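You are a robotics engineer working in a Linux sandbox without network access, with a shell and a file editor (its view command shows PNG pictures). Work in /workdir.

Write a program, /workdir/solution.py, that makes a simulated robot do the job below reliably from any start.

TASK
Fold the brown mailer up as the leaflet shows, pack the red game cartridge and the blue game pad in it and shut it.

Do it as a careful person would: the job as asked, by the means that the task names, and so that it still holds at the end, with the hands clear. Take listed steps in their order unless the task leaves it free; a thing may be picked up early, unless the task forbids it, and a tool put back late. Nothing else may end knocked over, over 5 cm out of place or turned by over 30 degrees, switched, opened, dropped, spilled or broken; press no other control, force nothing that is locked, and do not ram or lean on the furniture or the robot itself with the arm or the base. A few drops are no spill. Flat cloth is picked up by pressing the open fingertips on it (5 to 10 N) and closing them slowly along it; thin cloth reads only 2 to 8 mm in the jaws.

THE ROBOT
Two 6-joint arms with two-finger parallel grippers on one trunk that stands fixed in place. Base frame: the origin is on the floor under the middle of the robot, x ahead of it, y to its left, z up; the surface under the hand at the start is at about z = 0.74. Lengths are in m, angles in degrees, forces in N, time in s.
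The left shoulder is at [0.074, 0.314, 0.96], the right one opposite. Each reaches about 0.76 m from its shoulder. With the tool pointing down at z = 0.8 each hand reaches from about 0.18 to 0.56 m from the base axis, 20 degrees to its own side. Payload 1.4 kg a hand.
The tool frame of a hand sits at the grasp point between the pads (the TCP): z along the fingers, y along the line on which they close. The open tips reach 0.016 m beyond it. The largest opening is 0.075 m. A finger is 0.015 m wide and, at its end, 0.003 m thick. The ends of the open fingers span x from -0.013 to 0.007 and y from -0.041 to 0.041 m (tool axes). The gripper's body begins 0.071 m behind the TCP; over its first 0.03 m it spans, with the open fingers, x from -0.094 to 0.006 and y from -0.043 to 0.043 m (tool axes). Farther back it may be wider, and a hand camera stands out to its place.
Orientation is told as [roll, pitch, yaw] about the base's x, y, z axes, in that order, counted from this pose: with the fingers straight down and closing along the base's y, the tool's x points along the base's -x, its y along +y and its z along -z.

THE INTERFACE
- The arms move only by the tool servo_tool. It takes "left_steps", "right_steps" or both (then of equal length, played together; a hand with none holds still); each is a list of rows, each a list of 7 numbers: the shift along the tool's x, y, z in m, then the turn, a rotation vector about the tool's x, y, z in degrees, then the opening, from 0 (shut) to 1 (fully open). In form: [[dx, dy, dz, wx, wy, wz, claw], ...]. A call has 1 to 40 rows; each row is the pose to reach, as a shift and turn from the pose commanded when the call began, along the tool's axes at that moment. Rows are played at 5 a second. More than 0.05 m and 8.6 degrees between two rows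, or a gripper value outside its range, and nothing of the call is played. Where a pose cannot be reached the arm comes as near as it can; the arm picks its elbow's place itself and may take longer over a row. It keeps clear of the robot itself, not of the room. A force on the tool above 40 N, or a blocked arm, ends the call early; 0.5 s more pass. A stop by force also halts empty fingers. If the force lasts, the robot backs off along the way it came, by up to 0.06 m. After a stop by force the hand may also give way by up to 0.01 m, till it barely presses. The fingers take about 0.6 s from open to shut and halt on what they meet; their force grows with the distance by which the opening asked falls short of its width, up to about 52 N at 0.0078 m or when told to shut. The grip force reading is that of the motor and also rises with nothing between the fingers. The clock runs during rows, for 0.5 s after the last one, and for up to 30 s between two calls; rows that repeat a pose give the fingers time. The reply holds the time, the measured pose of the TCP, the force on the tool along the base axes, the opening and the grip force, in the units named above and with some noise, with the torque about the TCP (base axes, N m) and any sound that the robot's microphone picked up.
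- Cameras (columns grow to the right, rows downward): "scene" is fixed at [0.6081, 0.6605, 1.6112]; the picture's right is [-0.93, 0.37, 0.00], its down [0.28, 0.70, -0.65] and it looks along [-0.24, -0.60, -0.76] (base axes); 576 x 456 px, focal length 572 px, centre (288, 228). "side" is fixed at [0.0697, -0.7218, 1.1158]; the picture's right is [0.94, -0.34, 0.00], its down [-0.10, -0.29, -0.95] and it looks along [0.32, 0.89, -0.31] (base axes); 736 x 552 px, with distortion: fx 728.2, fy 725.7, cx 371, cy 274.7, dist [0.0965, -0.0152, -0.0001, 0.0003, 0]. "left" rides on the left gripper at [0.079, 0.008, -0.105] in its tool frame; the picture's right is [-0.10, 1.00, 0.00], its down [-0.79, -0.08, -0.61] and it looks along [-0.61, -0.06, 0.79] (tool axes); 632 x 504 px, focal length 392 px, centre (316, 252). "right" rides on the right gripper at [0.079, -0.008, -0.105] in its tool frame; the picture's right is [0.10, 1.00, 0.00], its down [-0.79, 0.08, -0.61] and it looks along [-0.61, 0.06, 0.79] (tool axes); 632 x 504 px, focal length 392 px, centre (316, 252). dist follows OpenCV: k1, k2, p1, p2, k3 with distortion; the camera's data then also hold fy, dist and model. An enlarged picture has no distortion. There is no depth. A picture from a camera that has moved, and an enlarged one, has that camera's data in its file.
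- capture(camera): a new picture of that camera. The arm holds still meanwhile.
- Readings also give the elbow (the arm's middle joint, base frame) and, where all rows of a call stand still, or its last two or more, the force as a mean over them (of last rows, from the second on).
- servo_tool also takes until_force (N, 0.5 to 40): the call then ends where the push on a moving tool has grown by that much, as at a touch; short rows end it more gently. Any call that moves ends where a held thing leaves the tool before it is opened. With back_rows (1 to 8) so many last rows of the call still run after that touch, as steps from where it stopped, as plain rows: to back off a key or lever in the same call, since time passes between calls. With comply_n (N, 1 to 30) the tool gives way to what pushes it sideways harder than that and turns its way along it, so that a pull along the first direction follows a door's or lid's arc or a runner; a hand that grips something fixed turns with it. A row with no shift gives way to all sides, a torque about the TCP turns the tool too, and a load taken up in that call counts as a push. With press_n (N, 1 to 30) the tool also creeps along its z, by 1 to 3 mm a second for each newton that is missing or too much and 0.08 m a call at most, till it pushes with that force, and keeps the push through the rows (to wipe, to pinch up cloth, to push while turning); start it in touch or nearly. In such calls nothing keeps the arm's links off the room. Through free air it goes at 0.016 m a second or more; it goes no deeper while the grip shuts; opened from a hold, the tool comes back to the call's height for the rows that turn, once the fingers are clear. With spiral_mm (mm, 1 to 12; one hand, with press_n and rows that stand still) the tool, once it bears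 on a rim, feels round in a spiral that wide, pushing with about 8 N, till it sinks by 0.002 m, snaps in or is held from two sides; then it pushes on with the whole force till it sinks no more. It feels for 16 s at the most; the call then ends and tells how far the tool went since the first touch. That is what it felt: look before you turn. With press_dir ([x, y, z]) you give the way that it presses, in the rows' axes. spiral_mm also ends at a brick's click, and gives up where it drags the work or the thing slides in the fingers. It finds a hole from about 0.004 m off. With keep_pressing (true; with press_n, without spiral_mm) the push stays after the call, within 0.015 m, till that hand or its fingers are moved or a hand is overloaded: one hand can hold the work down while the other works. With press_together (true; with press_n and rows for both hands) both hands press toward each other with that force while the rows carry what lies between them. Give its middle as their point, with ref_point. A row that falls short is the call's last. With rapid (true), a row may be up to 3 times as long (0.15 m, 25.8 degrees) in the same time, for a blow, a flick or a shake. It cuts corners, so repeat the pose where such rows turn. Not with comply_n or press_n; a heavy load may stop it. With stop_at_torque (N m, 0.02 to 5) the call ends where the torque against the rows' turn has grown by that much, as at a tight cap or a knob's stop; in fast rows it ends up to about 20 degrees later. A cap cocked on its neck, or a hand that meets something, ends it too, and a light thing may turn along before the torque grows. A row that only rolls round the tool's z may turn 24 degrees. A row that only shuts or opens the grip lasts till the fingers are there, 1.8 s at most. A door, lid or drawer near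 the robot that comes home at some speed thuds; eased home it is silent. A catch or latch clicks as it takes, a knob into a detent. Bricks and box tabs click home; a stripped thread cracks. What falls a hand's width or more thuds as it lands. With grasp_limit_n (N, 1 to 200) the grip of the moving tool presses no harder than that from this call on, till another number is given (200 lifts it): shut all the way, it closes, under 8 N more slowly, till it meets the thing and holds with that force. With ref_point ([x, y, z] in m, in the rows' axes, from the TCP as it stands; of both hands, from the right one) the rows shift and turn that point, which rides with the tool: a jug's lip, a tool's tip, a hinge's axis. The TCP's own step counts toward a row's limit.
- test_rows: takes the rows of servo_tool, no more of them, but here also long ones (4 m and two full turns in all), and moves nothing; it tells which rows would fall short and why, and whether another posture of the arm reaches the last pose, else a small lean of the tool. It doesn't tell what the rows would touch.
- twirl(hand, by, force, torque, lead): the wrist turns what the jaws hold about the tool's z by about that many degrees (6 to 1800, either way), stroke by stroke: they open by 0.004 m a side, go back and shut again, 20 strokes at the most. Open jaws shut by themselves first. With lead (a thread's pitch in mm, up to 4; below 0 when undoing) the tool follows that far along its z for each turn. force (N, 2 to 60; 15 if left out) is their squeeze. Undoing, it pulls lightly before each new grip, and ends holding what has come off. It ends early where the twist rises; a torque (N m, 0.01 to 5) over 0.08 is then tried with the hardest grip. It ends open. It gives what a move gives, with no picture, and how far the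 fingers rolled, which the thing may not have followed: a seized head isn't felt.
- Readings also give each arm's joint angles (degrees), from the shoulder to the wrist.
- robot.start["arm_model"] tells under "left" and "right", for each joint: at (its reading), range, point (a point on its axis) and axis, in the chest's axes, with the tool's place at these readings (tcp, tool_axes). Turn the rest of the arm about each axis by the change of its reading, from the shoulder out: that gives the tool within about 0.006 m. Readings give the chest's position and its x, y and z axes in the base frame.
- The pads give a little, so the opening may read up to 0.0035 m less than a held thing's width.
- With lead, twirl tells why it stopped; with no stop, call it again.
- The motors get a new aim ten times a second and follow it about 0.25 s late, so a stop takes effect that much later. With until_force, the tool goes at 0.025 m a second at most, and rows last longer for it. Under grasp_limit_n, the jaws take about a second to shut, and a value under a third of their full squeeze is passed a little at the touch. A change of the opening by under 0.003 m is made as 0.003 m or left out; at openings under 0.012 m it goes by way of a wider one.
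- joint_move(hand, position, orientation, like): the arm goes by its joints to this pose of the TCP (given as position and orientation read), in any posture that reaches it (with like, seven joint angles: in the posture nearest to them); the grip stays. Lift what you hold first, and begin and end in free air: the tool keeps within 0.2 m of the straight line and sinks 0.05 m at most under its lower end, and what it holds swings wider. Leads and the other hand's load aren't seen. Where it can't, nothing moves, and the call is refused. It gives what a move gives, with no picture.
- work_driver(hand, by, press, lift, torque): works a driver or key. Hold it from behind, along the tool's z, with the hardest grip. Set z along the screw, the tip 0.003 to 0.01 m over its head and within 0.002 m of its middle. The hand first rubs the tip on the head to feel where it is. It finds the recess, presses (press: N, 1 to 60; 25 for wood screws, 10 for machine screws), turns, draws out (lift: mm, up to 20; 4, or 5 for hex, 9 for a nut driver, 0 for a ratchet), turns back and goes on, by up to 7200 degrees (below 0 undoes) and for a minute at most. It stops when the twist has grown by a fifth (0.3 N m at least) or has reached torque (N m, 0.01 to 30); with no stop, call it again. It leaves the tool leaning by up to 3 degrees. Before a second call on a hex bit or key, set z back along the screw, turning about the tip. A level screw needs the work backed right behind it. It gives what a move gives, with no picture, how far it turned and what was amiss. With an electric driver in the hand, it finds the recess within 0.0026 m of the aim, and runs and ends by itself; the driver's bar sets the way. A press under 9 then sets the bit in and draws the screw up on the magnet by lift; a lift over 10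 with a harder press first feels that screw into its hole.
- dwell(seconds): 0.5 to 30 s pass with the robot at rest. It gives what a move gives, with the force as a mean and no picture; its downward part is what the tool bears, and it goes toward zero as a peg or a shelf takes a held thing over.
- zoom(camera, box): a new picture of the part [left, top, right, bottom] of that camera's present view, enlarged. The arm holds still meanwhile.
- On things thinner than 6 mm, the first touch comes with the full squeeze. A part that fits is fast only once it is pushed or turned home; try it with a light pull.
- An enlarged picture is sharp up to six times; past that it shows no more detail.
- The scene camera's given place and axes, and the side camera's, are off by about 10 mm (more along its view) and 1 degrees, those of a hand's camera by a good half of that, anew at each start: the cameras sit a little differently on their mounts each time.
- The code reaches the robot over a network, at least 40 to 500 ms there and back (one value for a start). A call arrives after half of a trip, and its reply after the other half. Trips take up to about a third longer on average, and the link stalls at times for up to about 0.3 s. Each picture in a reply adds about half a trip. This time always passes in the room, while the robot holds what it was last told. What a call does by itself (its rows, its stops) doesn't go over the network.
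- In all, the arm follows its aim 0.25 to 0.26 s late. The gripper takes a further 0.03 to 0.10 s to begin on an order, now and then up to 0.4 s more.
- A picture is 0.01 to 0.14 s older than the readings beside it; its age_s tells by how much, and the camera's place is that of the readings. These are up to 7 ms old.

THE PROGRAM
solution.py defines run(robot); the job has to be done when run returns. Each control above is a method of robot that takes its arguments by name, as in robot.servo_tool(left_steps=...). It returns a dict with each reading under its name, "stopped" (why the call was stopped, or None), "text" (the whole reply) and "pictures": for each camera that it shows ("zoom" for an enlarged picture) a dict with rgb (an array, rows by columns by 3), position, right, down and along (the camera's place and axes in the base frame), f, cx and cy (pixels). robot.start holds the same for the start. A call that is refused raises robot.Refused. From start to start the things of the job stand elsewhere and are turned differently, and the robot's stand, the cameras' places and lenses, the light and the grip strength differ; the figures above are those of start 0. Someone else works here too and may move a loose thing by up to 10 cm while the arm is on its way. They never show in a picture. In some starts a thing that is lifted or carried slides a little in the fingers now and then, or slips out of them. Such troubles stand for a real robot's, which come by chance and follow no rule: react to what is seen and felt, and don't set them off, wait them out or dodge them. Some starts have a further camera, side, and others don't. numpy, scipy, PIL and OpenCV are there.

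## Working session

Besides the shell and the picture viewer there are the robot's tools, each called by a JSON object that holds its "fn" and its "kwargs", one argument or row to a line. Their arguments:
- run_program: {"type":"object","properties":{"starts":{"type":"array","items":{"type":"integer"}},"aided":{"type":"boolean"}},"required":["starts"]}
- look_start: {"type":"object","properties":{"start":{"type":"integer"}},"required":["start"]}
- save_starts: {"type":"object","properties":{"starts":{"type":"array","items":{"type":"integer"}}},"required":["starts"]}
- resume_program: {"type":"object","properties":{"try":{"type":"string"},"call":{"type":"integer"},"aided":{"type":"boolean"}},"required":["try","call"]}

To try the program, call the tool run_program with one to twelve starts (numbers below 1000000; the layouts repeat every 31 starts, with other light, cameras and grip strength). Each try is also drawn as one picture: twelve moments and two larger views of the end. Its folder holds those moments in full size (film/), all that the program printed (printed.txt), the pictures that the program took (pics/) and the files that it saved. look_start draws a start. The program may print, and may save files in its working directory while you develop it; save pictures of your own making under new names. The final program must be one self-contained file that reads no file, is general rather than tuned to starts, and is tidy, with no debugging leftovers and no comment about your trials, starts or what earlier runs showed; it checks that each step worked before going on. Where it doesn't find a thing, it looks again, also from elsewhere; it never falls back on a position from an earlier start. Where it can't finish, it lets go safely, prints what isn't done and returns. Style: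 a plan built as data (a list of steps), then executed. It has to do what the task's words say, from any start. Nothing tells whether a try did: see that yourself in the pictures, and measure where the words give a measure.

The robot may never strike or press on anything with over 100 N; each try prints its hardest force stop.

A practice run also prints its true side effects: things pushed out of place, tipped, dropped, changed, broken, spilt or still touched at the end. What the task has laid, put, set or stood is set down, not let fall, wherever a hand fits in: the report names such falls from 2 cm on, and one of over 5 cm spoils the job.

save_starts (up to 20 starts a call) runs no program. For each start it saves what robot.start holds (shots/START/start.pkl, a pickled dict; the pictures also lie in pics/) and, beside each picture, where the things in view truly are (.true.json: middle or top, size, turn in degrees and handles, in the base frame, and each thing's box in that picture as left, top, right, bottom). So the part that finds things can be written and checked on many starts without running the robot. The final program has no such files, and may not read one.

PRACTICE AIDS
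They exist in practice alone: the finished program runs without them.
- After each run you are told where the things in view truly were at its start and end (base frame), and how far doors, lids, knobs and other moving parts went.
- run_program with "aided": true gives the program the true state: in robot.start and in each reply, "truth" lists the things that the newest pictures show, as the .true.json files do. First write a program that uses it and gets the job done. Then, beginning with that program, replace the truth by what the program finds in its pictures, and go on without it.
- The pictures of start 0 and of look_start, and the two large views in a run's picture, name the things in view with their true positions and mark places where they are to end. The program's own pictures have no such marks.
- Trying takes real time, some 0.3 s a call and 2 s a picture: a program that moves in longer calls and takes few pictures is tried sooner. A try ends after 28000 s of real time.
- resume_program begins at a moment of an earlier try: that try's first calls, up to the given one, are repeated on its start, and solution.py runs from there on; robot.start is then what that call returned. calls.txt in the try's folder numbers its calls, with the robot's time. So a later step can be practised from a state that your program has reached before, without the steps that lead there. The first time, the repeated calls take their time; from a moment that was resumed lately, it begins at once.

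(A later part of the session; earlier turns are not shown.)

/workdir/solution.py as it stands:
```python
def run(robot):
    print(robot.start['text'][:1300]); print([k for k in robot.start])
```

```bash
cd /workdir && cat src/d_belief.py src/e_hands.py src/f_job.py
```

```text
from c_see import *

# ---------------------------------------------------------------- what is known of the mailer and the arms

POSE, ANGLES, PLAY = slice(0, 6), slice(6, 22), slice(22, 28)
ARM = {"left": slice(28, 45), "right": slice(45, 62)}
ARM_SPREAD = [1.5, 1.0, 1.0, 2.5, 2.5, 2.5, 2, 2, 2, 0.3, 0.3, 0.6, 0.6, 0.6, 0.15, 0.15, 0.15]
JOINT_SAG = np.array([0, 0.04, 0.12, 0.35, 0.6, 0.6])


def gravity_sag(hand, q):
    """How far the arm's own weight bends each joint beyond its reading."""
    frames = arm_frames(hand, q)
    spots = np.array([f[:3, 3] for f in frames[2:5]] + [place(frames[6], (-30, 0, -80))]) / 1000
    weights = np.outer([10.5, 6.4, 3.9, 6.9], (0, 0, -1))
    return JOINT_SAG * [np.cross(spots - f[:3, 3] / 1000, weights)[max(j - 2, 0) + (j > 1) - (j == 5):].sum(0) @ f[:3, axis]
                        for j, (f, (_, axis)) in enumerate(zip(frames, LINKS))]


class Belief:
    """Mean and covariance of the mailer's pose, its crease angles and the errors of both arms."""

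    def __init__(self, mounts):
        self.mounts, self.nudged = mounts, None
        self.x = np.zeros(62)
        self.cov = np.diag(np.r_[np.zeros(28), ARM_SPREAD, ARM_SPREAD] ** 2)

    def mailer(self, x=None):
        p = (self.x if x is None else x)[POSE]
        return shift(p[0], p[1], TABLE + p[3]) @ spin(2, p[2]) @ spin(0, p[4]) @ spin(1, p[5])

    def angle(self, crease):
        return self.x[ANGLES][CREASES.index(crease)]

    def _base_error(self, hand, x):
        return arm_base(hand) @ motion([*x[ARM[hand]][6:11], 0]) @ inverse(arm_base(hand))

    def true_tool(self, hand, reading):
        q = joints_for(hand, reading)[0]
        return self._tool(hand, q + gravity_sag(hand, q), self.x)

    def _tool(self, hand, q, x):
        return self._base_error(hand, x) @ arm_frames(hand, q + x[ARM[hand]][:6] + x[PLAY])[-1]

    def _camera(self, hand, q, x):
        return self._tool(hand, q, x) @ self.mounts[hand] @ motion(x[ARM[hand]][11:])

    def command_for(self, hand, tool):
        """The reading at which the tool truly has this pose, and the room to the arm's limits there."""
        q = joints_for(hand, inverse(self._base_error(hand, self.x)) @ tool)[0]
        reading = arm_frames(hand, q - gravity_sag(hand, q) - self.x[ARM[hand]][:6])[-1]
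        return reading, min(joints_for(hand, reading)[1], joints_for(hand, tool)[1])

    def loosen(self, index, spread, value=None):
        """Forget what was known of one number."""
        self.cov[index, :] = self.cov[:, index] = 0
        self.cov[index, index] = spread ** 2
        if value is not None:
            self.x[index] = value

    def expect(self, crease, angle, spread):
        self.loosen(ANGLES.start + CREASES.index(crease), spread, angle)

    def jostle(self, distance, angle):
        self.cov[POSE, POSE] += np.diag(np.array([distance, distance, angle, 0, 0, 0]) ** 2)

    def _views(self, hand, q, x):
        """Poses that take each panel from the flat blank into the camera's frame."""
        return inverse(self._camera(hand, q, x)) @ self.mailer(x) @ panel_frames(x[ANGLES])

    def _edges_in_view(self, picture, views, angles, hidden):
        """Numbers of the rim points that show in the picture."""
        g = views[RIM_PANEL]
        eyes = -np.einsum("pij,pi->pj", views[:, :3, :3], views[:, :3, 3])
        toward = unit(eyes[RIM_PANEL] - RIM_POINT)
        face, cut = toward[:, 2] * np.sign(RIM_POINT[:, 2]), (toward * RIM_OUT).sum(1)
        bend = np.abs(np.r_[0, angles])[np.maximum(RIM_PANEL, RIM_BEYOND)]
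        keep = np.where(RIM_BEYOND < 0, (face > 0.05) | (cut > 0.15), (bend > 35) & (RIM_POINT[:, 2] < 0) & (face > 0.05))
        points = np.einsum("nij,nj->ni", g[:, :3, :3], RIM_POINT) + g[:, :3, 3]
        at = pixels(picture, points)
        size = np.array(hidden.shape[::-1])
        keep &= (points[:, 2] > 50) & (at > 6).all(1) & (at < size - 7).all(1)
        keep[keep] = ~hidden[at[keep, 1].astype(int), at[keep, 0].astype(int)]
        chosen = np.flatnonzero(keep)
        clear = np.ones(len(chosen), bool)
        for panel, (view, eye) in enumerate(zip(views, eyes)):
            local = (points[chosen] - view[:3, 3]) @ view[:3, :3]
            for level in (-0.4 * CARD, 0.4 * CARD):
                part = (level - eye[2]) / (local[:, 2] - eye[2] + 1e-9)
                hit = panel_at(eye + part[:, None] * (local - eye)) == panel
                clear &= ~(hit & (part > 0) & (part < 0.995) & (RIM_PANEL[chosen] != panel))
        return chosen[clear], (face > 0.05)[chosen[clear]]

    def worth(self, picture, camera, hidden, wanted):
        """How well a picture from this camera pose would tell the wanted numbers of the state."""
        views = inverse(camera) @ self.mailer() @ panel_frames(self.x[ANGLES])
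        rims = self._edges_in_view(picture, views, self.x[ANGLES], hidden)[0][::3]
        if len(rims) < 20:
            return -np.inf
        if self.nudged is None or (self.nudged[0] != self.x).any():
            self.nudged = self.x.copy(), np.array([self.mailer(x) @ panel_frames(x[ANGLES]) for x in self.x + 0.01 * np.eye(62)[:22]])
        _, _, share, jac = edge_slopes(picture, rims, views, inverse(camera) @ self.nudged[1])
        information = jac.T * (share * np.where(RIM_BEYOND[rims] < 0, 0.02, 0.005)) @ jac
        spread = np.maximum(np.diag(self.cov)[:22], 1e-4)
        spread[wanted] = np.maximum(spread[wanted], 25)
        return -np.log(np.diag(np.linalg.inv(information + np.diag(1 / spread)))[wanted] + 0.3).mean()

    def see(self, picture, hand, reading, hidden):
        """Fit the mailer's edges to a picture of a hand's camera."""
        q = joints_for(hand, reading)[0]
        q = q + gravity_sag(hand, q)
        for index in range(PLAY.start, PLAY.stop):
            self.loosen(index, 0.15, 0.0)
        rgb = cv2.GaussianBlur(picture["rgb"].astype(np.float32), (0, 0), 0.9)
        shade = np.dstack([np.log(rgb.mean(2) + 12), 3 * (rgb[..., 0] - rgb[..., 2]) / (rgb[..., 0] + rgb[..., 2] + 24)])
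        hidden = hidden | robot_mask(rgb)
        values, vectors = np.linalg.eigh(self.cov)
        root = vectors[:, values > 1e-8] * np.sqrt(values[values > 1e-8])
        own = np.r_[0:28, ARM[hand]]
        own = own[np.diag(self.cov)[own] > 1e-8]
        start, z = self.x.copy(), np.zeros(root.shape[1])
        for blur in (10, 6, 3, 1.5, 0, 0, 0):
            x = start + root @ z
            views = self._views(hand, q, x)
            rims, near = self._edges_in_view(picture, views, x[ANGLES], hidden)
            if len(rims) < 20:
                return None
            moved = np.array([self._views(hand, q, x + 0.01 * np.eye(62)[i]) for i in own])
            at, normal, share, jac = edge_slopes(picture, rims, views, moved)
            jac = jac @ root[own]
            reach = 4 if not blur else int(min(7 * blur, 3 * norm(jac).max()) + 4)
            offsets = np.arange(-reach, reach + 0.01, 0.5)
            strength = edge_strength(shade, hidden, at, normal, offsets)
            if blur:
                z = self._scan(z, jac, strength * share[:, None], offsets, blur)
            else:
                z, information, found = self._settle(z, jac, strength, share, offsets)
        self.x = start + root @ z
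        self.cov = root @ np.linalg.solve(information, root.T)
        self.last = dict(at=at, normal=normal, found=found, rims=rims, play=self.x[PLAY].copy(), near=near, views=self._views(hand, q, self.x))
        self.x[PLAY] = 0
        return found.mean()

    @staticmethod
    def _scan(z, jac, strength, offsets, blur):
        """Search along the ways in which the picture can differ most from what is expected."""
        strength = cv2.GaussianBlur(cv2.dilate(strength.astype(np.float32), np.ones((1, 2 * int(blur) + 1))), (0, 1), blur)
        strength -= np.median(strength, axis=1, keepdims=True) * 0.5
        sizes, ways = np.linalg.eigh(jac.T @ jac)
        ways = [way for way in ways.T[::-1][:12] if np.percentile(abs(jac @ way), 98) > 0.4 * blur]
        rows, step = np.arange(len(jac)), np.zeros_like(z)
        for way in ways * 3:
            span = min(3.5, offsets[-1] / np.percentile(abs(jac @ way), 98))
            tried = step + np.linspace(-span, span, 41)[:, None] * way
            index = np.clip(np.round((tried @ jac.T - offsets[0]) * 2), 0, len(offsets) - 1).astype(int)
            step = tried[np.argmax(strength[rows, index].sum(1) - 0.75 * ((z + tried) ** 2).sum(1))]
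        return z + step

    @staticmethod
    def _settle(z, jac, strength, share, offsets):
        """Least squares on the nearest edge to each rim point."""
        inner = strength[:, 1:-1]
        peaks = (inner >= strength[:, :-2]) & (inner > strength[:, 2:])
        best = np.argmax(inner * peaks * np.exp(-(offsets[1:-1] / 2.5) ** 2), axis=1) + 1
        rows = np.arange(len(best))
        before, top, after = (strength[rows, best + k] for k in (-1, 0, 1))
        miss = offsets[best] + 0.25 * np.clip((before - after) / (before - 2 * top + after - 1e-9), -1, 1)
        step = np.zeros_like(z)
        for _ in range(4):
            weight = peaks[rows, best - 1] * (top > 0.2) * top * share / (1 + ((miss - jac @ step) / 1.5) ** 2) ** 2 / 2.5 ** 2
            information = jac.T * weight @ jac + np.eye(len(z))
            step = np.linalg.solve(information, jac.T * weight @ miss - z)
        return z + step, information, (weight > 0) & (abs(miss - jac @ step) < 1.5)


def edge_slopes(picture, rims, views, moved):
    """Rim points in the picture: place, normal, weight, and how far each nudge of the views shifts them across."""
    panel, point = RIM_PANEL[rims], np.c_[RIM_POINT[rims], np.ones(len(rims))]
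    points = np.einsum("nij,nj->ni", views[panel, :3], point)
    at = pixels(picture, points)
    along = pixels(picture, points + np.einsum("nij,nj->ni", views[panel, :3, :3], np.cross(RIM_OUT[rims], (0, 0, 1)))) - at
    normal = unit(along)[:, ::-1] * (1, -1)
    moved = pixels(picture, np.einsum("knij,nj->kni", moved[:, panel, :3], point))
    return at, normal, np.clip(norm(along) / 2, 0.1, 1), ((moved - at) * normal).sum(2).T / 0.01


def robot_mask(rgb):
    """The robot's hands: large, dark and without colour."""
    level = np.percentile(rgb.max(2), 85)
    dark = (rgb.max(2) < 0.42 * level) & (rgb[..., 0] - rgb[..., 2] < 0.2 * rgb[..., 0] + 3)
    dark = cv2.morphologyEx(dark.astype(np.uint8), cv2.MORPH_OPEN, np.ones((9, 9)))
    return cv2.dilate(dark, np.ones((11, 11))) > 0


def edge_strength(shade, hidden, at, normal, offsets):
    """For each point, how clearly (0 to 1) an edge runs along it at each offset across it."""
    spots = at[:, None] + np.r_[offsets[0] - 1, offsets[0] - 0.5, offsets, offsets[-1] + 0.5, offsets[-1] + 1][:, None] * normal[:, None]
    along = (normal[:, ::-1] * (1, -1))[:, None]
    profile = sum(sample(shade, spots + k * along) for k in (-3, -1.5, 0, 1.5, 3)) / 5
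    rise = norm(profile[:, 4:] - profile[:, :-4])
    return rise ** 2 / (rise ** 2 + 0.1 ** 2) * (sample(hidden.astype(np.float32), spots[:, 2:-2]) < 0.5)
from d_belief import *

# ---------------------------------------------------------------- moving the hands

OPEN = 75.0
TIP = 16.0
# A finger in slices: place along the tool's z, how far it reaches along -x, and its thickness.
FINGER = [(14.5, -6, 3), (8, -12, 4), (0, -20, 5.5), (-10, -29, 7), (-22, -40, 12), (-36, -62, 17), (-50, -97, 22)]


STIFFNESS = np.radians([80, 80, 80, 10, 10, 10]) * 1000

# A point of a hand's path: its pose, its opening (None: as before) and the force that its tips are to exert there.
Stop = namedtuple("Stop", "pose grip push", defaults=(None, (0, 0, 0)))


class Trouble(Exception):
    """A step cannot be done."""


def tip_levers(hand, q):
    """For each joint, the torque that balances a unit force of the tips along x, y and z."""
    frames = arm_frames(hand, q)
    tips = place(frames[-1], (0, 0, TIP))
    return np.array([np.cross(f[:3, axis], tips - f[:3, 3]) for f, (_, axis) in zip(frames, LINKS)])


def pushing(hand, command, force):
    """The command at which the soft joints hold the tips at this place against a force."""
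    q = joints_for(hand, command)[0]
    return arm_frames(hand, q + tip_levers(hand, q) @ force * (1 / STIFFNESS + JOINT_SAG / 1000))[-1]


def _hand_balls():
    finger = [(x, t / 2, z, t / 2) for z, far, t in FINGER
              for x in np.linspace(6 - t / 2, far + t / 2, 2 + int(-far / 16))]
    body = [(x, y, -74, 13) for x in np.linspace(-86, -6, 5) for y in (-31, -15.5, 0, 15.5, 31)]
    body += [(-46, 0, z, 31) for z in (-112, -140, -166)]
    body += [(x, 0, -125, 12) for x in (0, 25, 50)] + [(85, 0, -120, 20)]
    return np.array(finger), np.array(body, float)


FINGER_BALLS, BODY_BALLS = _hand_balls()


def robot_balls(hand, tool, opening):
    """Balls (x, y, z, radius) that stand for a hand and its arm."""
    finger = FINGER_BALLS + (0, opening / 2, 0, 0)
    balls = np.vstack([finger, finger * (1, -1, 1, 1), BODY_BALLS])
    balls[:, :3] = place(tool, balls[:, :3])
    frames = arm_frames(hand, joints_for(hand, tool)[0])
    elbow, wrist = place(frames[2], (0, 0, 60)), frames[3][:3, 3]
    arm = [(*spot, 36) for spot in np.linspace(elbow, wrist, 6)] + [(*place(frames[4], (0, 0, z)), 34) for z in (0, 30)]
    return np.vstack([balls, arm])


def _panel_sides():
    sides = np.tile([0, 0, 1e3], (len(PANELS), 16, 1))
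    for i, (*_, outline) in enumerate(PANELS.values()):
        hull = cv2.convexHull(np.float32(outline))[:, 0]
        out = unit(np.roll(hull, -1, 0) - hull)[:, ::-1] * (1, -1)
        sides[i, :len(hull)] = np.c_[out, (out * hull).sum(1)]
    return sides


PANEL_SIDES = _panel_sides()


def panel_gaps(balls, panels):
    """Least distance of balls from each of the panels, which are given by their poses."""
    local = np.einsum("pji,pnj->pni", panels[:, :3, :3], balls[None, :, :3] - panels[:, None, :3, 3])
    beside = (np.einsum("pni,pki->pnk", local[..., :2], PANEL_SIDES[..., :2]) - PANEL_SIDES[:, None, :, 2]).max(2)
    return (np.hypot(np.maximum(beside, 0), local[..., 2]) - balls[:, 3] - CARD / 2).min(1)


def ball_gap(a, b):
    return (norm(a[:, None, :3] - b[None, :, :3]) - a[:, None, 3] - b[None, :, 3]).min()


class Hands:
    """Moves the hands to true poses: the errors that the belief knows of are taken out of each command."""

    def __init__(self, robot, belief):
        self.robot, self.belief, self.reply = robot, belief, robot.start
        self.sent = {hand: read_pose(self.reply, hand) for hand in HANDS}
        self.grip = {hand: min(self.opening(hand), OPEN) for hand in HANDS}

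    def opening(self, hand):
        return self.reply[hand + "_opening"] * 1000

    def reading(self, hand):
        return read_pose(self.reply, hand)

    def pose(self, hand):
        return self.belief.true_tool(hand, self.reading(hand))

    def bearing(self, hand):
        """The true pose of a hand that pushes on something, and the force of its tips."""
        q = joints_for(hand, self.reading(hand))[0]
        torques = (joints_for(hand, self.sent[hand])[0] - q) * STIFFNESS
        trust = 1 / np.array([4, 4, 4, 1, 1, 1])
        force = np.linalg.lstsq(tip_levers(hand, q) * trust[:, None], torques * trust, rcond=None)[0]
        return self.belief.true_tool(hand, arm_frames(hand, q - torques * JOINT_SAG / 1000)[-1]), force

    def aim(self, hand):
        return self.belief.true_tool(hand, self.sent[hand])

    def balls(self, hand):
        return robot_balls(hand, self.pose(hand), self.opening(hand))

    def room(self, hand, pose):
        return self.belief.command_for(hand, pose)[1]

    def _rows(self, hand, stops, pace):
        """Commands in short steps through stops, each a pose or a Stop."""
        rows, last, grip = [], self.sent[hand], self.grip[hand]
        for stop in stops:
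            pose, opening, push = stop if isinstance(stop, Stop) else Stop(stop)
            opening = grip if opening is None else opening
            command, room = self.belief.command_for(hand, pose)
            command = pushing(hand, command, push)
            if min(room, joints_for(hand, command)[1]) < 0:
                raise Trouble(f"the {hand} hand cannot reach {np.round(pose[:3, 3])}")
            way = twist(inverse(last) @ command)
            count = int(max(norm(way[:3]) / pace, norm(way[3:]) / min(7.5, pace / 2), abs(opening - grip) / (2.5 * pace))) + 1
            rows += [(between(last, command, k / count), grip + (opening - grip) * k / count) for k in range(1, count + 1)]
            last, grip = command, opening
        return rows

    def move(self, paths, pace=12.0, rest=1, **options):
        """Play paths for one hand or both; pace is in mm a row. Tells whether they ran to their end."""
        rows = {hand: self._rows(hand, stops, pace) for hand, stops in paths.items()}
        count = max(map(len, rows.values())) + rest
        rows = {hand: (r + r[-1:] * count)[:count] for hand, r in rows.items()}
        for first in range(0, count, 40):
            steps = {hand + "_steps": [[*(twist(inverse(self.sent[hand]) @ command) / (1e3, 1e3, 1e3, 1, 1, 1)).tolist(),
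                                        float(np.clip(grip / OPEN, 0, 1))] for command, grip in r[first:first + 40]]
                     for hand, r in rows.items()}
            self.reply = self.robot.servo_tool(**steps, **options)
            for hand, r in rows.items():
                self.sent[hand], self.grip[hand] = r[first:first + 40][-1]
            if self.reply["stopped"]:
                print("stopped:", self.reply["stopped"])
                for hand in rows:
                    self.sent[hand] = self.reading(hand)
                return False
        return True

    def go(self, hand, *stops, **options):
        return self.move({hand: stops}, **options)

    def set_grip(self, hand, opening, **options):
        return self.go(hand, Stop(self.aim(hand), opening), **{"pace": 30, "rest": 3, **options})

    def settle(self, hand, pose, within=1.0, tries=3, most=25.0):
        """Lead the command past the pose until the soft arm has really got there."""
        for _ in range(tries):
            now, aim = self.pose(hand), self.aim(hand)
            if norm(pose[:3, 3] - now[:3, 3]) < within and norm(twist(inverse(now) @ pose)[3:]) < within:
                return
            lead = aim[:3, 3] - now[:3, 3]
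            aim[:3, :3] = pose[:3, :3] @ now[:3, :3].T @ aim[:3, :3]
            aim[:3, 3] = pose[:3, 3] + lead * min(1, most / (norm(lead) + 1e-6))
            self.go(hand, aim)

    def snap(self, camera):
        return self.robot.capture(camera=camera)["pictures"][camera]
from e_hands import *

# ---------------------------------------------------------------- the job

ALONG_PANEL = np.array([[0, 0, -1, 0], [1, 0, 0, 0], [0, -1, 0, 0], [0, 0, 0, 1.0]])


def upright(spot, yaw=0.0, lean=0.0, toward=0.0):
    """Tool with its tips at a spot, fingers down, its body leaning toward a compass direction."""
    return shift(*spot) @ spin(2, toward) @ spin(1, lean) @ spin(2, yaw - toward) @ DOWN @ shift(z=-TIP)


def beside(crease, x, z, slope, camera, pitch=0.0, opening=0.0):
    """Tool with its outer fingertip at (x, z) of a crease's frame and its fingers rising from there at a slope.

    The camera is on the +y or -y side of that frame, and pitch leans the hand toward the camera."""
    return (crease @ shift(x, 0, z) @ spin(1, -slope) @ ALONG_PANEL @ spin(2, 90 - 90 * camera)
            @ spin(1, -pitch) @ shift(0, -camera * opening / 2, -TIP))


def polar(radius, angle, outside=0.0):
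    """A point of a panel that is folded by an angle, or that far outside of it, in the crease's frame."""
    return radius * cos(angle) + outside * sin(angle), radius * sin(angle) - outside * cos(angle)


class Job:
    def __init__(self, robot):
        self.robot = robot
        start = robot.start
        self.belief = Belief({hand: fit_mount(start["pictures"][hand], hand, start[hand + "_opening"] * 1000)[0]
                              for hand in HANDS})
        self.hands = Hands(robot, self.belief)

    # ------------------------------------------------------------ places

    def panels(self, **changed):
        angles = [changed.get(crease, self.belief.angle(crease)) for crease in CREASES]
        return self.belief.mailer() @ panel_frames(angles)

    def crease(self, name, along=0.0, **changed):
        """Frame on a crease: x out along the unfolded panel, z to the inside; along is a place on the flat blank."""
        parent, (x, y), axis, _ = PANELS[name]
        origin = (along, y) if axis[0] else (x, along)
        return self.panels(**changed)[PANEL[parent]] @ shift(*origin) @ spin(2, atan2(axis[0], -axis[1]))

    def spot(self, x, y, z=0.0):
        return place(self.belief.mailer(), (x, y, z))

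    def heading(self):
        return self.belief.x[2]

    @staticmethod
    def near_side(crease):
        """Which side of a crease's frame is toward the robot."""
        return -np.sign(crease[0, 1])

    def gap(self, hand, pose, opening, other=None, panels=None):
        """How far a hand at this pose keeps from the table, the mailer and the other arm."""
        balls = robot_balls(hand, pose, opening)
        other = self.hands.balls(OTHER[hand]) if other is None else other
        return min((balls[:, 2] - balls[:, 3]).min() - TABLE, ball_gap(balls, other) - 10,
                   panel_gaps(balls, self.panels() if panels is None else panels).min())

    # ------------------------------------------------------------ travelling

    def travel(self, hand, goal, opening=None):
        """Through free air to a pose, by the shortest of several ways that keeps clear."""
        start = self.hands.aim(hand)
        opening = self.hands.grip[hand] if opening is None else opening
        other, panels = self.hands.balls(OTHER[hand]), self.panels()
        ends = [self.gap(hand, start, self.hands.opening(hand), other, panels), self.gap(hand, goal, opening, other, panels)]
        ways = []
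        for back, up, out in ((0, 0, 0), (40, 0, 0), (20, 40, 0), (60, 60, 0), (40, 120, 0), (60, 40, 100), (60, 120, 140), (40, 200, 0)):
            via = [shift(0, out * SIDE[hand], up) @ pose @ shift(z=-back) for pose in (start, goal)]
            corners = [start, start @ shift(z=-back), *via, goal @ shift(z=-back), goal]
            path = [pose for a, b in zip(corners, corners[1:]) for pose in self._leg(hand, a, b)] or [goal]
            if min(self.hands.room(hand, pose) for pose in path) < 0.5:
                continue
            grips = np.interp(np.arange(1, len(path) + 1) / len(path), (0.2, 0.8), (self.hands.grip[hand], opening))
            spare = min(self.gap(hand, pose, grip, other, panels)
                        - min(20, *(gap + 0.25 * norm(pose[:3, 3] - end[:3, 3]) for gap, end in zip(ends, (start, goal))))
                        for pose, grip in zip(path, grips))
            ways.append((spare, list(map(Stop, path, grips))))
            if spare > -2:
                break
        spare, path = max(ways, key=lambda way: way[0], default=(-99, None))
        if spare < -12:
            raise Trouble(f"no free way for the {hand} hand")
        self.hands.go(hand, *path, pace=35)

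    @staticmethod
    def _leg(hand, a, b):
        """Poses from a to b: the tips on a straight line, the hand turning as its joints would."""
        (qa, _), (qb, _) = joints_for(hand, a), joints_for(hand, b)
        count = int(np.ceil(max(norm(b[:3, 3] - a[:3, 3]) / 25, norm(twist(inverse(a) @ b)[3:]) / 6) - 1e-3))
        poses = []
        for part in np.arange(1, count + 1) / max(count, 1):
            pose = arm_frames(hand, qa + (qb - qa) * part)[-1]
            pose[:3, 3] = a[:3, 3] + (b[:3, 3] - a[:3, 3]) * part
            poses.append(pose)
        return poses[:-1] + [b] * (count > 0)

    def stand_by(self, hand):
        self.travel(hand, upright((300, 330 * SIDE[hand], TABLE + 170)))

    # ------------------------------------------------------------ looking

    def camera(self, hand, pose=None):
        return (self.hands.pose(hand) if pose is None else pose) @ self.belief.mounts[hand]

    def glance(self, hand):
        """Take a picture from where the hand is and fit the mailer to it."""
        picture = self.hands.snap(hand)
        hidden = ball_mask(picture, self.camera(hand), self.hands.balls(OTHER[hand]), 8)
        return self.belief.see(picture, hand, self.hands.reading(hand), hidden)

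    def viewpoints(self, hand, target, distances=(220, 280)):
        """Poses of the tool from which its camera has a target in the free, upper part of its picture."""
        toward_base = atan2(*(arm_base(hand)[:3, 3] - target)[1::-1])
        to_tool = spin(0, -13) @ inverse(self.belief.mounts[hand])
        for distance in distances:
            for rise, count in ((80, 6), (60, 10), (42, 12), (25, 12)):
                for bearing in toward_base + np.arange(count) * 360 / count:
                    for roll in (0, 50, -50):
                        pose = (shift(*target) @ spin(2, bearing) @ spin(1, -rise) @ shift(distance) @ spin(1, -90)
                                @ spin(2, -90 + roll) @ to_tool)
                        if self.hands.room(hand, pose) > 6:
                            yield pose

    def look(self, hand, *creases, unlike=()):
        """Look at the mailer from where its place and the named creases show best."""
        wanted = [0, 1, 2] * (not creases) + [ANGLES.start + CREASES.index(crease) for crease in creases]
        panels, other = self.panels(), self.hands.balls(OTHER[hand])
        target = np.mean([place(panels[PANEL[name]], (*np.mean(PANELS[name][3], 0), 0)) for name in creases or ["base"]], 0)
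        lens, now, best = self.robot.start["pictures"][hand], self.hands.aim(hand), []
        own = ball_mask(lens, self.camera(hand, now), robot_balls(hand, now, OPEN)[:2 * len(FINGER_BALLS) + 25], 5)
        for pose in self.viewpoints(hand, target):
            camera = self.camera(hand, pose)
            if self.gap(hand, pose, OPEN, other, panels) > 25 and all(norm(camera[:3, 3] - spot) > 90 for spot in unlike):
                effort = norm(joints_for(hand, pose)[0] - joints_for(hand, now)[0]) / 500
                best.append((self.belief.worth(lens, camera, own | ball_mask(lens, camera, other, 8), wanted) - effort, pose))
        if not best:
            raise Trouble("no place to look from")
        pose = max(best, key=lambda view: view[0])[1]
        self.travel(hand, pose, OPEN)
        return self.glance(hand)
```

```bash
cd /workdir && cat dev/xp.py dev/off.py dev/x7lib.py dev/mk.py run.sh
```

```text
from f_job import *
import pickle, os, time, json
np.set_printoptions(precision=1, suppress=True, linewidth=200)
TN={'front wall':'front','back wall':'back','tuck flap':'flap','left lid wing':'left wing','right lid wing':'right wing'}
def short(n): return ''.join(w[0].upper() if w in('left','right') else w[:3] for w in n.split())
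class Spy:
    def __init__(s,robot,n=0):
        s.r=robot; s.start=robot.start; s.Refused=robot.Refused; s.n=n; s.ang={}; s.things={}; s.note(robot.start)
    def note(s,r):
        s.fresh=set()
        for t in r.get('truth',[]):
            if 'now' in t: k=TN.get(t['name'][13:],t['name'][13:]); s.ang[k]=t['now']; s.fresh.add(k)
            else: s.things[t['name']]=t
        snd=[l for l in r.get('text','').split('\n') if 'sound' in l or 'heard' in l]
        if snd: print('   SOUND',s.n,snd)
    def __getattr__(s,k):
        f=getattr(s.r,k)
        def g(*a,**kw):
            r=f(*a,**kw); s.n+=1; s.note(r); return r
        return g
def dev_job(robot,src=None,call=None):
    spy=Spy(robot,call or 0)
    if src:
        ck=pickle.load(open(f'/workdir/runs/{src}/ck{call}.pkl','rb'))
        spy.start=dict(robot.start); spy.start['pictures']=ck['pictures']
        j=Job.__new__(Job); j.__dict__.update(ck['job']); j.robot=spy; j.belief=Belief(ck['mounts']); j.belief.x,j.belief.cov=ck['x'],ck['cov']
        j.hands=Hands(spy,j.belief); j.hands.sent,j.hands.grip=ck['sent'],ck['grip']; spy.ang={**ck['ang'],**spy.ang}; spy.things={**ck['things'],**spy.things}
    else: j=Job(spy)
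    see=j.belief.see
    def logged(picture,hand,reading,hidden,*a,**kw):
        b=j.belief; x0,c0=b.x.copy(),b.cov.copy(); q=see(picture,hand,reading,hidden,*a,**kw)
        pickle.dump(dict(picture=picture,hand=hand,reading=reading,hidden=np.packbits(hidden),x=x0,cov=c0,mounts=b.mounts,ang=dict(spy.ang),fresh=spy.fresh,things=spy.things,x1=b.x.copy()),open(f'see{spy.n:03d}.pkl','wb'))
        sd=np.sqrt(np.diag(b.cov))
        print(f'  see#{spy.n}',hand,'q',q and round(q,2),'pose',b.x[:3],'d',b.x[:3]-x0[:3],' '.join(f'{short(c)} {x0[6+i]:.0f}>{b.x[6+i]:.1f}~{sd[6+i]:.1f}({spy.ang.get(c)}{"" if c in spy.fresh else "?"})' for i,c in enumerate(CREASES) if c0[6+i,6+i]>4 or abs(b.x[6+i]-spy.ang.get(c,0))>3))
        return q
    j.belief.see=logged
    return j
def ck(j,tag=''):
    j.hands.move({'left':[j.hands.aim('left')]},rest=0)
    s=j.robot
    pickle.dump(dict(job={k:v for k,v in j.__dict__.items() if k not in('robot','belief','hands') and not callable(v)},pictures={h:s.start['pictures'][h] for h in HANDS},mounts=j.belief.mounts,x=j.belief.x,cov=j.belief.cov,sent=j.hands.sent,grip=j.hands.grip,ang=s.ang,things=s.things),open(f'ck{s.n}.pkl','wb'))
    print(f'== ck {s.n} {tag} t={j.hands.reply["time_s"]}',tr(j))
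def tr(j):
    s=j.robot; t=s.things.get('brown mailer')
    return f'{t and t["centre"]} {t and t["yaw"]} {t and t["tilt"]} '+' '.join(f'{short(k)} {v}{"" if k in s.fresh else "?"}' for k,v in s.ang.items() if abs(v)>0.4)
def show(j,h,tag='',K=None,pt=(0,0,TIP)):
    K=j.belief.mailer() if K is None else K; P=inverse(K)@j.hands.pose(h); A=inverse(K)@j.hands.aim(h)
    print(f'  {tag} #{j.robot.n} {h} tip',place(P,pt),'lead',place(A,pt)-place(P,pt),'F',np.array(j.hands.reply[h+'_contact_force'])@K[:3,:3],'op',round(j.hands.opening(h),1),'|',tr(j))
def seed(j):
    t=j.robot.things['brown mailer']
    for i,(v,s) in enumerate(zip([t['centre'][0]*1000,t['centre'][1]*1000,t['yaw']],(3,3,1))): j.belief.loosen(i,s,v)
def sync(j,*names):
    for c in names or CREASES:
        if c in j.robot.fresh: j.belief.expect(c,j.robot.ang[c],0.3)
def stiff(j,h):
    H=j.hands; q=joints_for(h,H.reading(h))[0]; qs=joints_for(h,H.sent[h])[0]; Fr=arm_frames(h,q)
    F=np.array(H.reply[h+'_contact_force']); Tq=np.array(H.reply[h+'_ft_torque'])
    tau=np.array([(np.cross((Fr[6][:3,3]-f[:3,3])/1000,F)+Tq)@f[:3,a] for f,(_,a) in zip(Fr,LINKS)])
    print('    dq',(q-qs).round(2).tolist(),'tau',tau.round(2).tolist(),'k',(tau/np.radians(q-qs)).round(0).tolist())
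def force(j,h):
    H=j.hands; q=joints_for(h,H.reading(h))[0]; qs=joints_for(h,H.sent[h])[0]; Fr=arm_frames(h,q); p=place(Fr[6],(0,0,TIP))
    J=np.array([np.cross(f[:3,a],p-f[:3,3]) for f,(_,a) in zip(Fr,LINKS)]); w=1/np.array([4,4,4,1,1,1.])
    return np.linalg.lstsq(J*w[:,None],(qs-q)*STIFFNESS*w,rcond=None)[0]
def follow(j):
    """move the believed pose by as much as the true pose has moved since the last call"""
    t=j.robot.things['brown mailer']; p=np.array([t['centre'][0]*1000,t['centre'][1]*1000,t['yaw']])
    if hasattr(j,'tp'): d=p-j.tp; d[2]=wrap(d[2]); j.belief.x[:3]+=d
    j.tp=p
import sys; sys.path[:0]=['/workdir/src','/workdir/dev']
from xp import *
class FakeRobot:
    start=pickle.load(open('/workdir/shots/3/start.pkl','rb'))
def fake(x,y,yaw,**ang):
    j=Job.__new__(Job); j.robot=FakeRobot(); j.belief=Belief(CAMERA_MOUNT); j.hands=Hands(j.robot,j.belief); j.belief.x[:3]=x,y,yaw
    for k,v in ang.items(): j.belief.expect(k.replace('_',' '),v,1)
    return j
from xp import *
def press_poses(j,panel,spots,opening):
    corners=np.array([(x,y*(opening/2+3),TIP) for x in (-6,6) for y in (-1,1)])
    for x,y in spots:
        for toward in range(0,360,30):
            for turn,lean in [(180,l) for l in (0,15,25,35,44)]+[(0,l) for l in (14,28)]+[(t,l) for t in (90,270,135,225) for l in (20,35,45,53) if not opening]:
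                pose=upright((x,y,0),toward+turn,lean,toward)
                at=place(pose,corners*(1,1.2,1))
                if (panel_at(at)==PANEL[panel]).all(): yield (x,y,toward,turn,lean),j.belief.mailer()@shift(z=CARD-place(pose,corners)[:,2].min())@pose
def press_plan(j,hand,panel,spots,avoid,opening,force):
    best=[]
    for tag,pose in press_poses(j,panel,spots,opening):
        room=min(j.hands.room(hand,pose),j.hands.room(hand,shift(z=25)@pose))
        if room<4: continue
        command=pushing(hand,pose,(0,0,-force)); room=min(room,joints_for(hand,command)[1]); lead=norm((command-pose)[:3,3])
        balls=robot_balls(hand,pose,opening)
        if room<2 or (balls[:,2]-balls[:,3])[2*len(FINGER_BALLS):].min()<TABLE+8: continue
        gap=min(min(ball_gap(balls,other)-5,np.min(panel_gaps(balls,panels)[moved],initial=99)) for other,panels,moved in avoid)
        best.append((min(gap,15)+0.3*min(room,15)-0.05*lead-0.5*max(lead-100,0),gap,room,lead,*tag,pose))
    b=max(best,key=lambda v:v[0]); print('  hold',np.round(b[:-1])); return b[-1]
def press_on(j,hand,panel,spots,avoid,opening=50,force=17):
    """Press a flat panel on the table with both fingertips, out of the way of what is to come."""
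    pose=press_plan(j,hand,panel,spots,avoid,opening,force)
    j.travel(hand,shift(z=22)@pose,opening); j.hands.go(hand,shift(z=4)@pose,pace=8,rest=0); j.hands.go(hand,Stop(pose,None,(0,0,-force)),pace=20,rest=0)
    j.holding=(hand,pose,force)
def let_go(j):
    h,pose,_=j.holding; j.hands.go(h,pose,pose@shift(z=-40),pace=25,rest=0); j.holding=None
def st(j,h,K,pt,*names):
    P,F=j.hands.bearing(h); p=place(inverse(K)@P,pt); F=F@K[:3,:3]; b=atan2(p[2],p[0])
    return f'[r{np.hypot(p[0],p[2]):.1f} b{b:.1f} y{p[1]:.0f} Fr{F[0]*cos(b)+F[2]*sin(b):.1f} Ft{F[2]*cos(b)-F[0]*sin(b):.1f} '+' '.join(f'{short(n)}={j.robot.ang[n]}{"" if n in j.robot.fresh else "?"}' for n in names)+']'
def raised(panels): return [i for i,p in enumerate(panels) if p[2,2]<0.99]
def sweep(j,h,K,pt,pose_at,bias,start,end,push=4,step=22,most=12,names=()):
    """Lead a fingertip round a crease, pushing as hard as the panel has resisted so far."""
    a=start
    for _ in range(int((end-start)/step*2)+3):
        goal=min(a+step,end)
        j.hands.go(h,*[Stop(pose_at(x),None,K[:3,:3]@np.insert(polar(-bias(x),x,-push),1,0)) for x in np.linspace(a,goal,4)[1:]],pace=9,rest=0)
        P,F=j.hands.bearing(h); p=place(inverse(K)@P,pt); F=F@K[:3,:3]; a=atan2(p[2],p[0])%360
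        push=np.clip(F[2]*cos(a)-F[0]*sin(a)+0.3*(goal-a>3),0,most); print('   ',round(goal),st(j,h,K,pt,*names))
        if a>end-2.5: return True
    return False
def fold_flat(j,h,name,along,reach,peak,panel,spots,hold=0):
    H=j.hands; op=30; K=j.crease(name,along); c=j.near_side(K); W=lambda x,z: K[:3,:3]@(x,0,z); pt=(0,c*op/2,TIP); g=OTHER[h]
    T=lambda x,z,s: beside(K,x,z,s,c,0,op); S=lambda: st(j,h,K,pt,name)
    over=lambda b: T(*polar(reach-np.interp(b,(0,30,60),(2,8,13)),b),np.interp(b,(65,125),(72,45)))
    avoid=[(robot_balls(h,over(a),op),P,raised(P)) for a in np.linspace(10,peak,6) for P in [j.panels(**{name:a})]]
    press_on(j,g,panel,spots,avoid); _,gp,gf=j.holding
    r=reach-1
    j.travel(h,T(r+13,14,81),op); j.hands.snap('scene')
    seat=lambda s,P:[T(r+13,12,s),T(r+11,3,s),Stop(T(r+5,-1,s),None,W(0,-2)),Stop(T(r,-1,s),None,W(-2,-5)),Stop(T(r,-1,s),None,W(-P,-5))]
    H.move({h:seat(81,10),g:[Stop(gp,None,W(6,-gf))]},pace=7,rest=0); print('seat',S())
    H.go(h,*[Stop(T(*polar(r,a,1),81),None,W(*polar(-np.interp(a,(0,10),(10,14)),a,-min(.45*a,6)))) for a in (1,8,16,26,36)],pace=9,rest=0); print('lift',S())
    H.move({h:[T(*polar(r+2,36),81),T(r+18,30,81),T(r+18,12,72),*seat(72,4)[1:-2],Stop(over(1),None,W(-4,0))],g:[Stop(gp,None,W(3,-gf))]},pace=10,rest=0); print('again',S())
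    sweep(j,h,K,pt,over,lambda b: np.interp(b,(10,60),(5,2)),1,peak,names=[name]+['right front ear','left front ear']*(name=='front'))
    if hold: H.reply=j.robot.dwell(seconds=hold); print('held',S())
    rest=(0.64 if hold else 0.58)*(peak-11.5)
    H.move({h:[over(a) for a in np.linspace(peak,rest-15,6)]+[shift(z=35)@over(rest-15)],g:[Stop(gp,None,W(0,-gf))]},pace=14,rest=0); print('rest',S(),tr(j))
    let_go(j); sync(j,name)

def back_path(j,along=0):
    K=j.crease('back',along); c=j.near_side(K)
    over=lambda b: beside(K,*polar(np.interp(b,(1,7,16),(166,162,138)),b),np.interp(b,(0,15,60,130),(27,30,62,65)),c,0,OPEN)
    return K,c,over
def raise_back(j,h,peak=130,hold=6):
    H=j.hands; g=OTHER[h]; K,c,over=back_path(j); pt=(0,c*OPEN/2,TIP); names=['back','lid','flap','right back ear','left back ear']; S=lambda: st(j,h,K,pt,*names)
    avoid=[(robot_balls(h,over(a+4),OPEN),P,raised(P)) for a in np.linspace(40,peak,4) for P in [j.panels(back=a,lid=7)]]
    gp=j.belief.mailer()@upright((0,-7,CARD+1),0,25,270); j.travel(g,shift(z=70)@gp,0); H.go(g,gp@shift(z=-40),gp,Stop(gp,None,(0,0,-10))); j.holding=g,gp,10
    T=lambda x,z: beside(K,x,z,27,c,0,OPEN)
    j.travel(h,T(215,22),OPEN); H.settle(h,T(215,22),2); j.hands.snap('scene')
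    H.go(h,T(190,11),T(166,4),pace=8); print('under',S())
    H.go(h,*[Stop(over(b),None,(0,0,1.5)) for b in (4,7,11,16,22)],pace=8,rest=0); print('lifted',S())
    sweep(j,h,K,pt,over,lambda b:0,22,peak+4,push=1.5,step=30,most=4,names=names)
    H.reply=j.robot.dwell(seconds=hold); print('held',S())
    H.go(h,*[over(b) for b in np.linspace(peak,55,6)],over(55)@shift(z=-75),pace=20,rest=0); print('rest',S())
    let_go(j); sync(j,'back','lid','flap')
#!/usr/bin/env python3
"""mk.py [extra dev files]: src/*.py + extras -> solution.py"""
import sys,glob,re,py_compile
parts=sorted(glob.glob('/workdir/src/[a-y]_*.py'))+(['/workdir/dev/'+f for f in sys.argv[1:]] if sys.argv[1:] else glob.glob('/workdir/src/z_*.py'))
out='\n\n'.join(re.sub(r'^from ([a-z]_\w+|xp|x\w+lib) import \*\n+','',open(f).read(),flags=re.M) for f in parts)
open('/workdir/solution.py','w').write(out); py_compile.compile('/workdir/solution.py',doraise=True); print(len(out.splitlines()),'lines')
#!/bin/bash
PYTHONPATH=$PYTHONPATH:/workdir/dev:/workdir/src exec python3 "$@"
```

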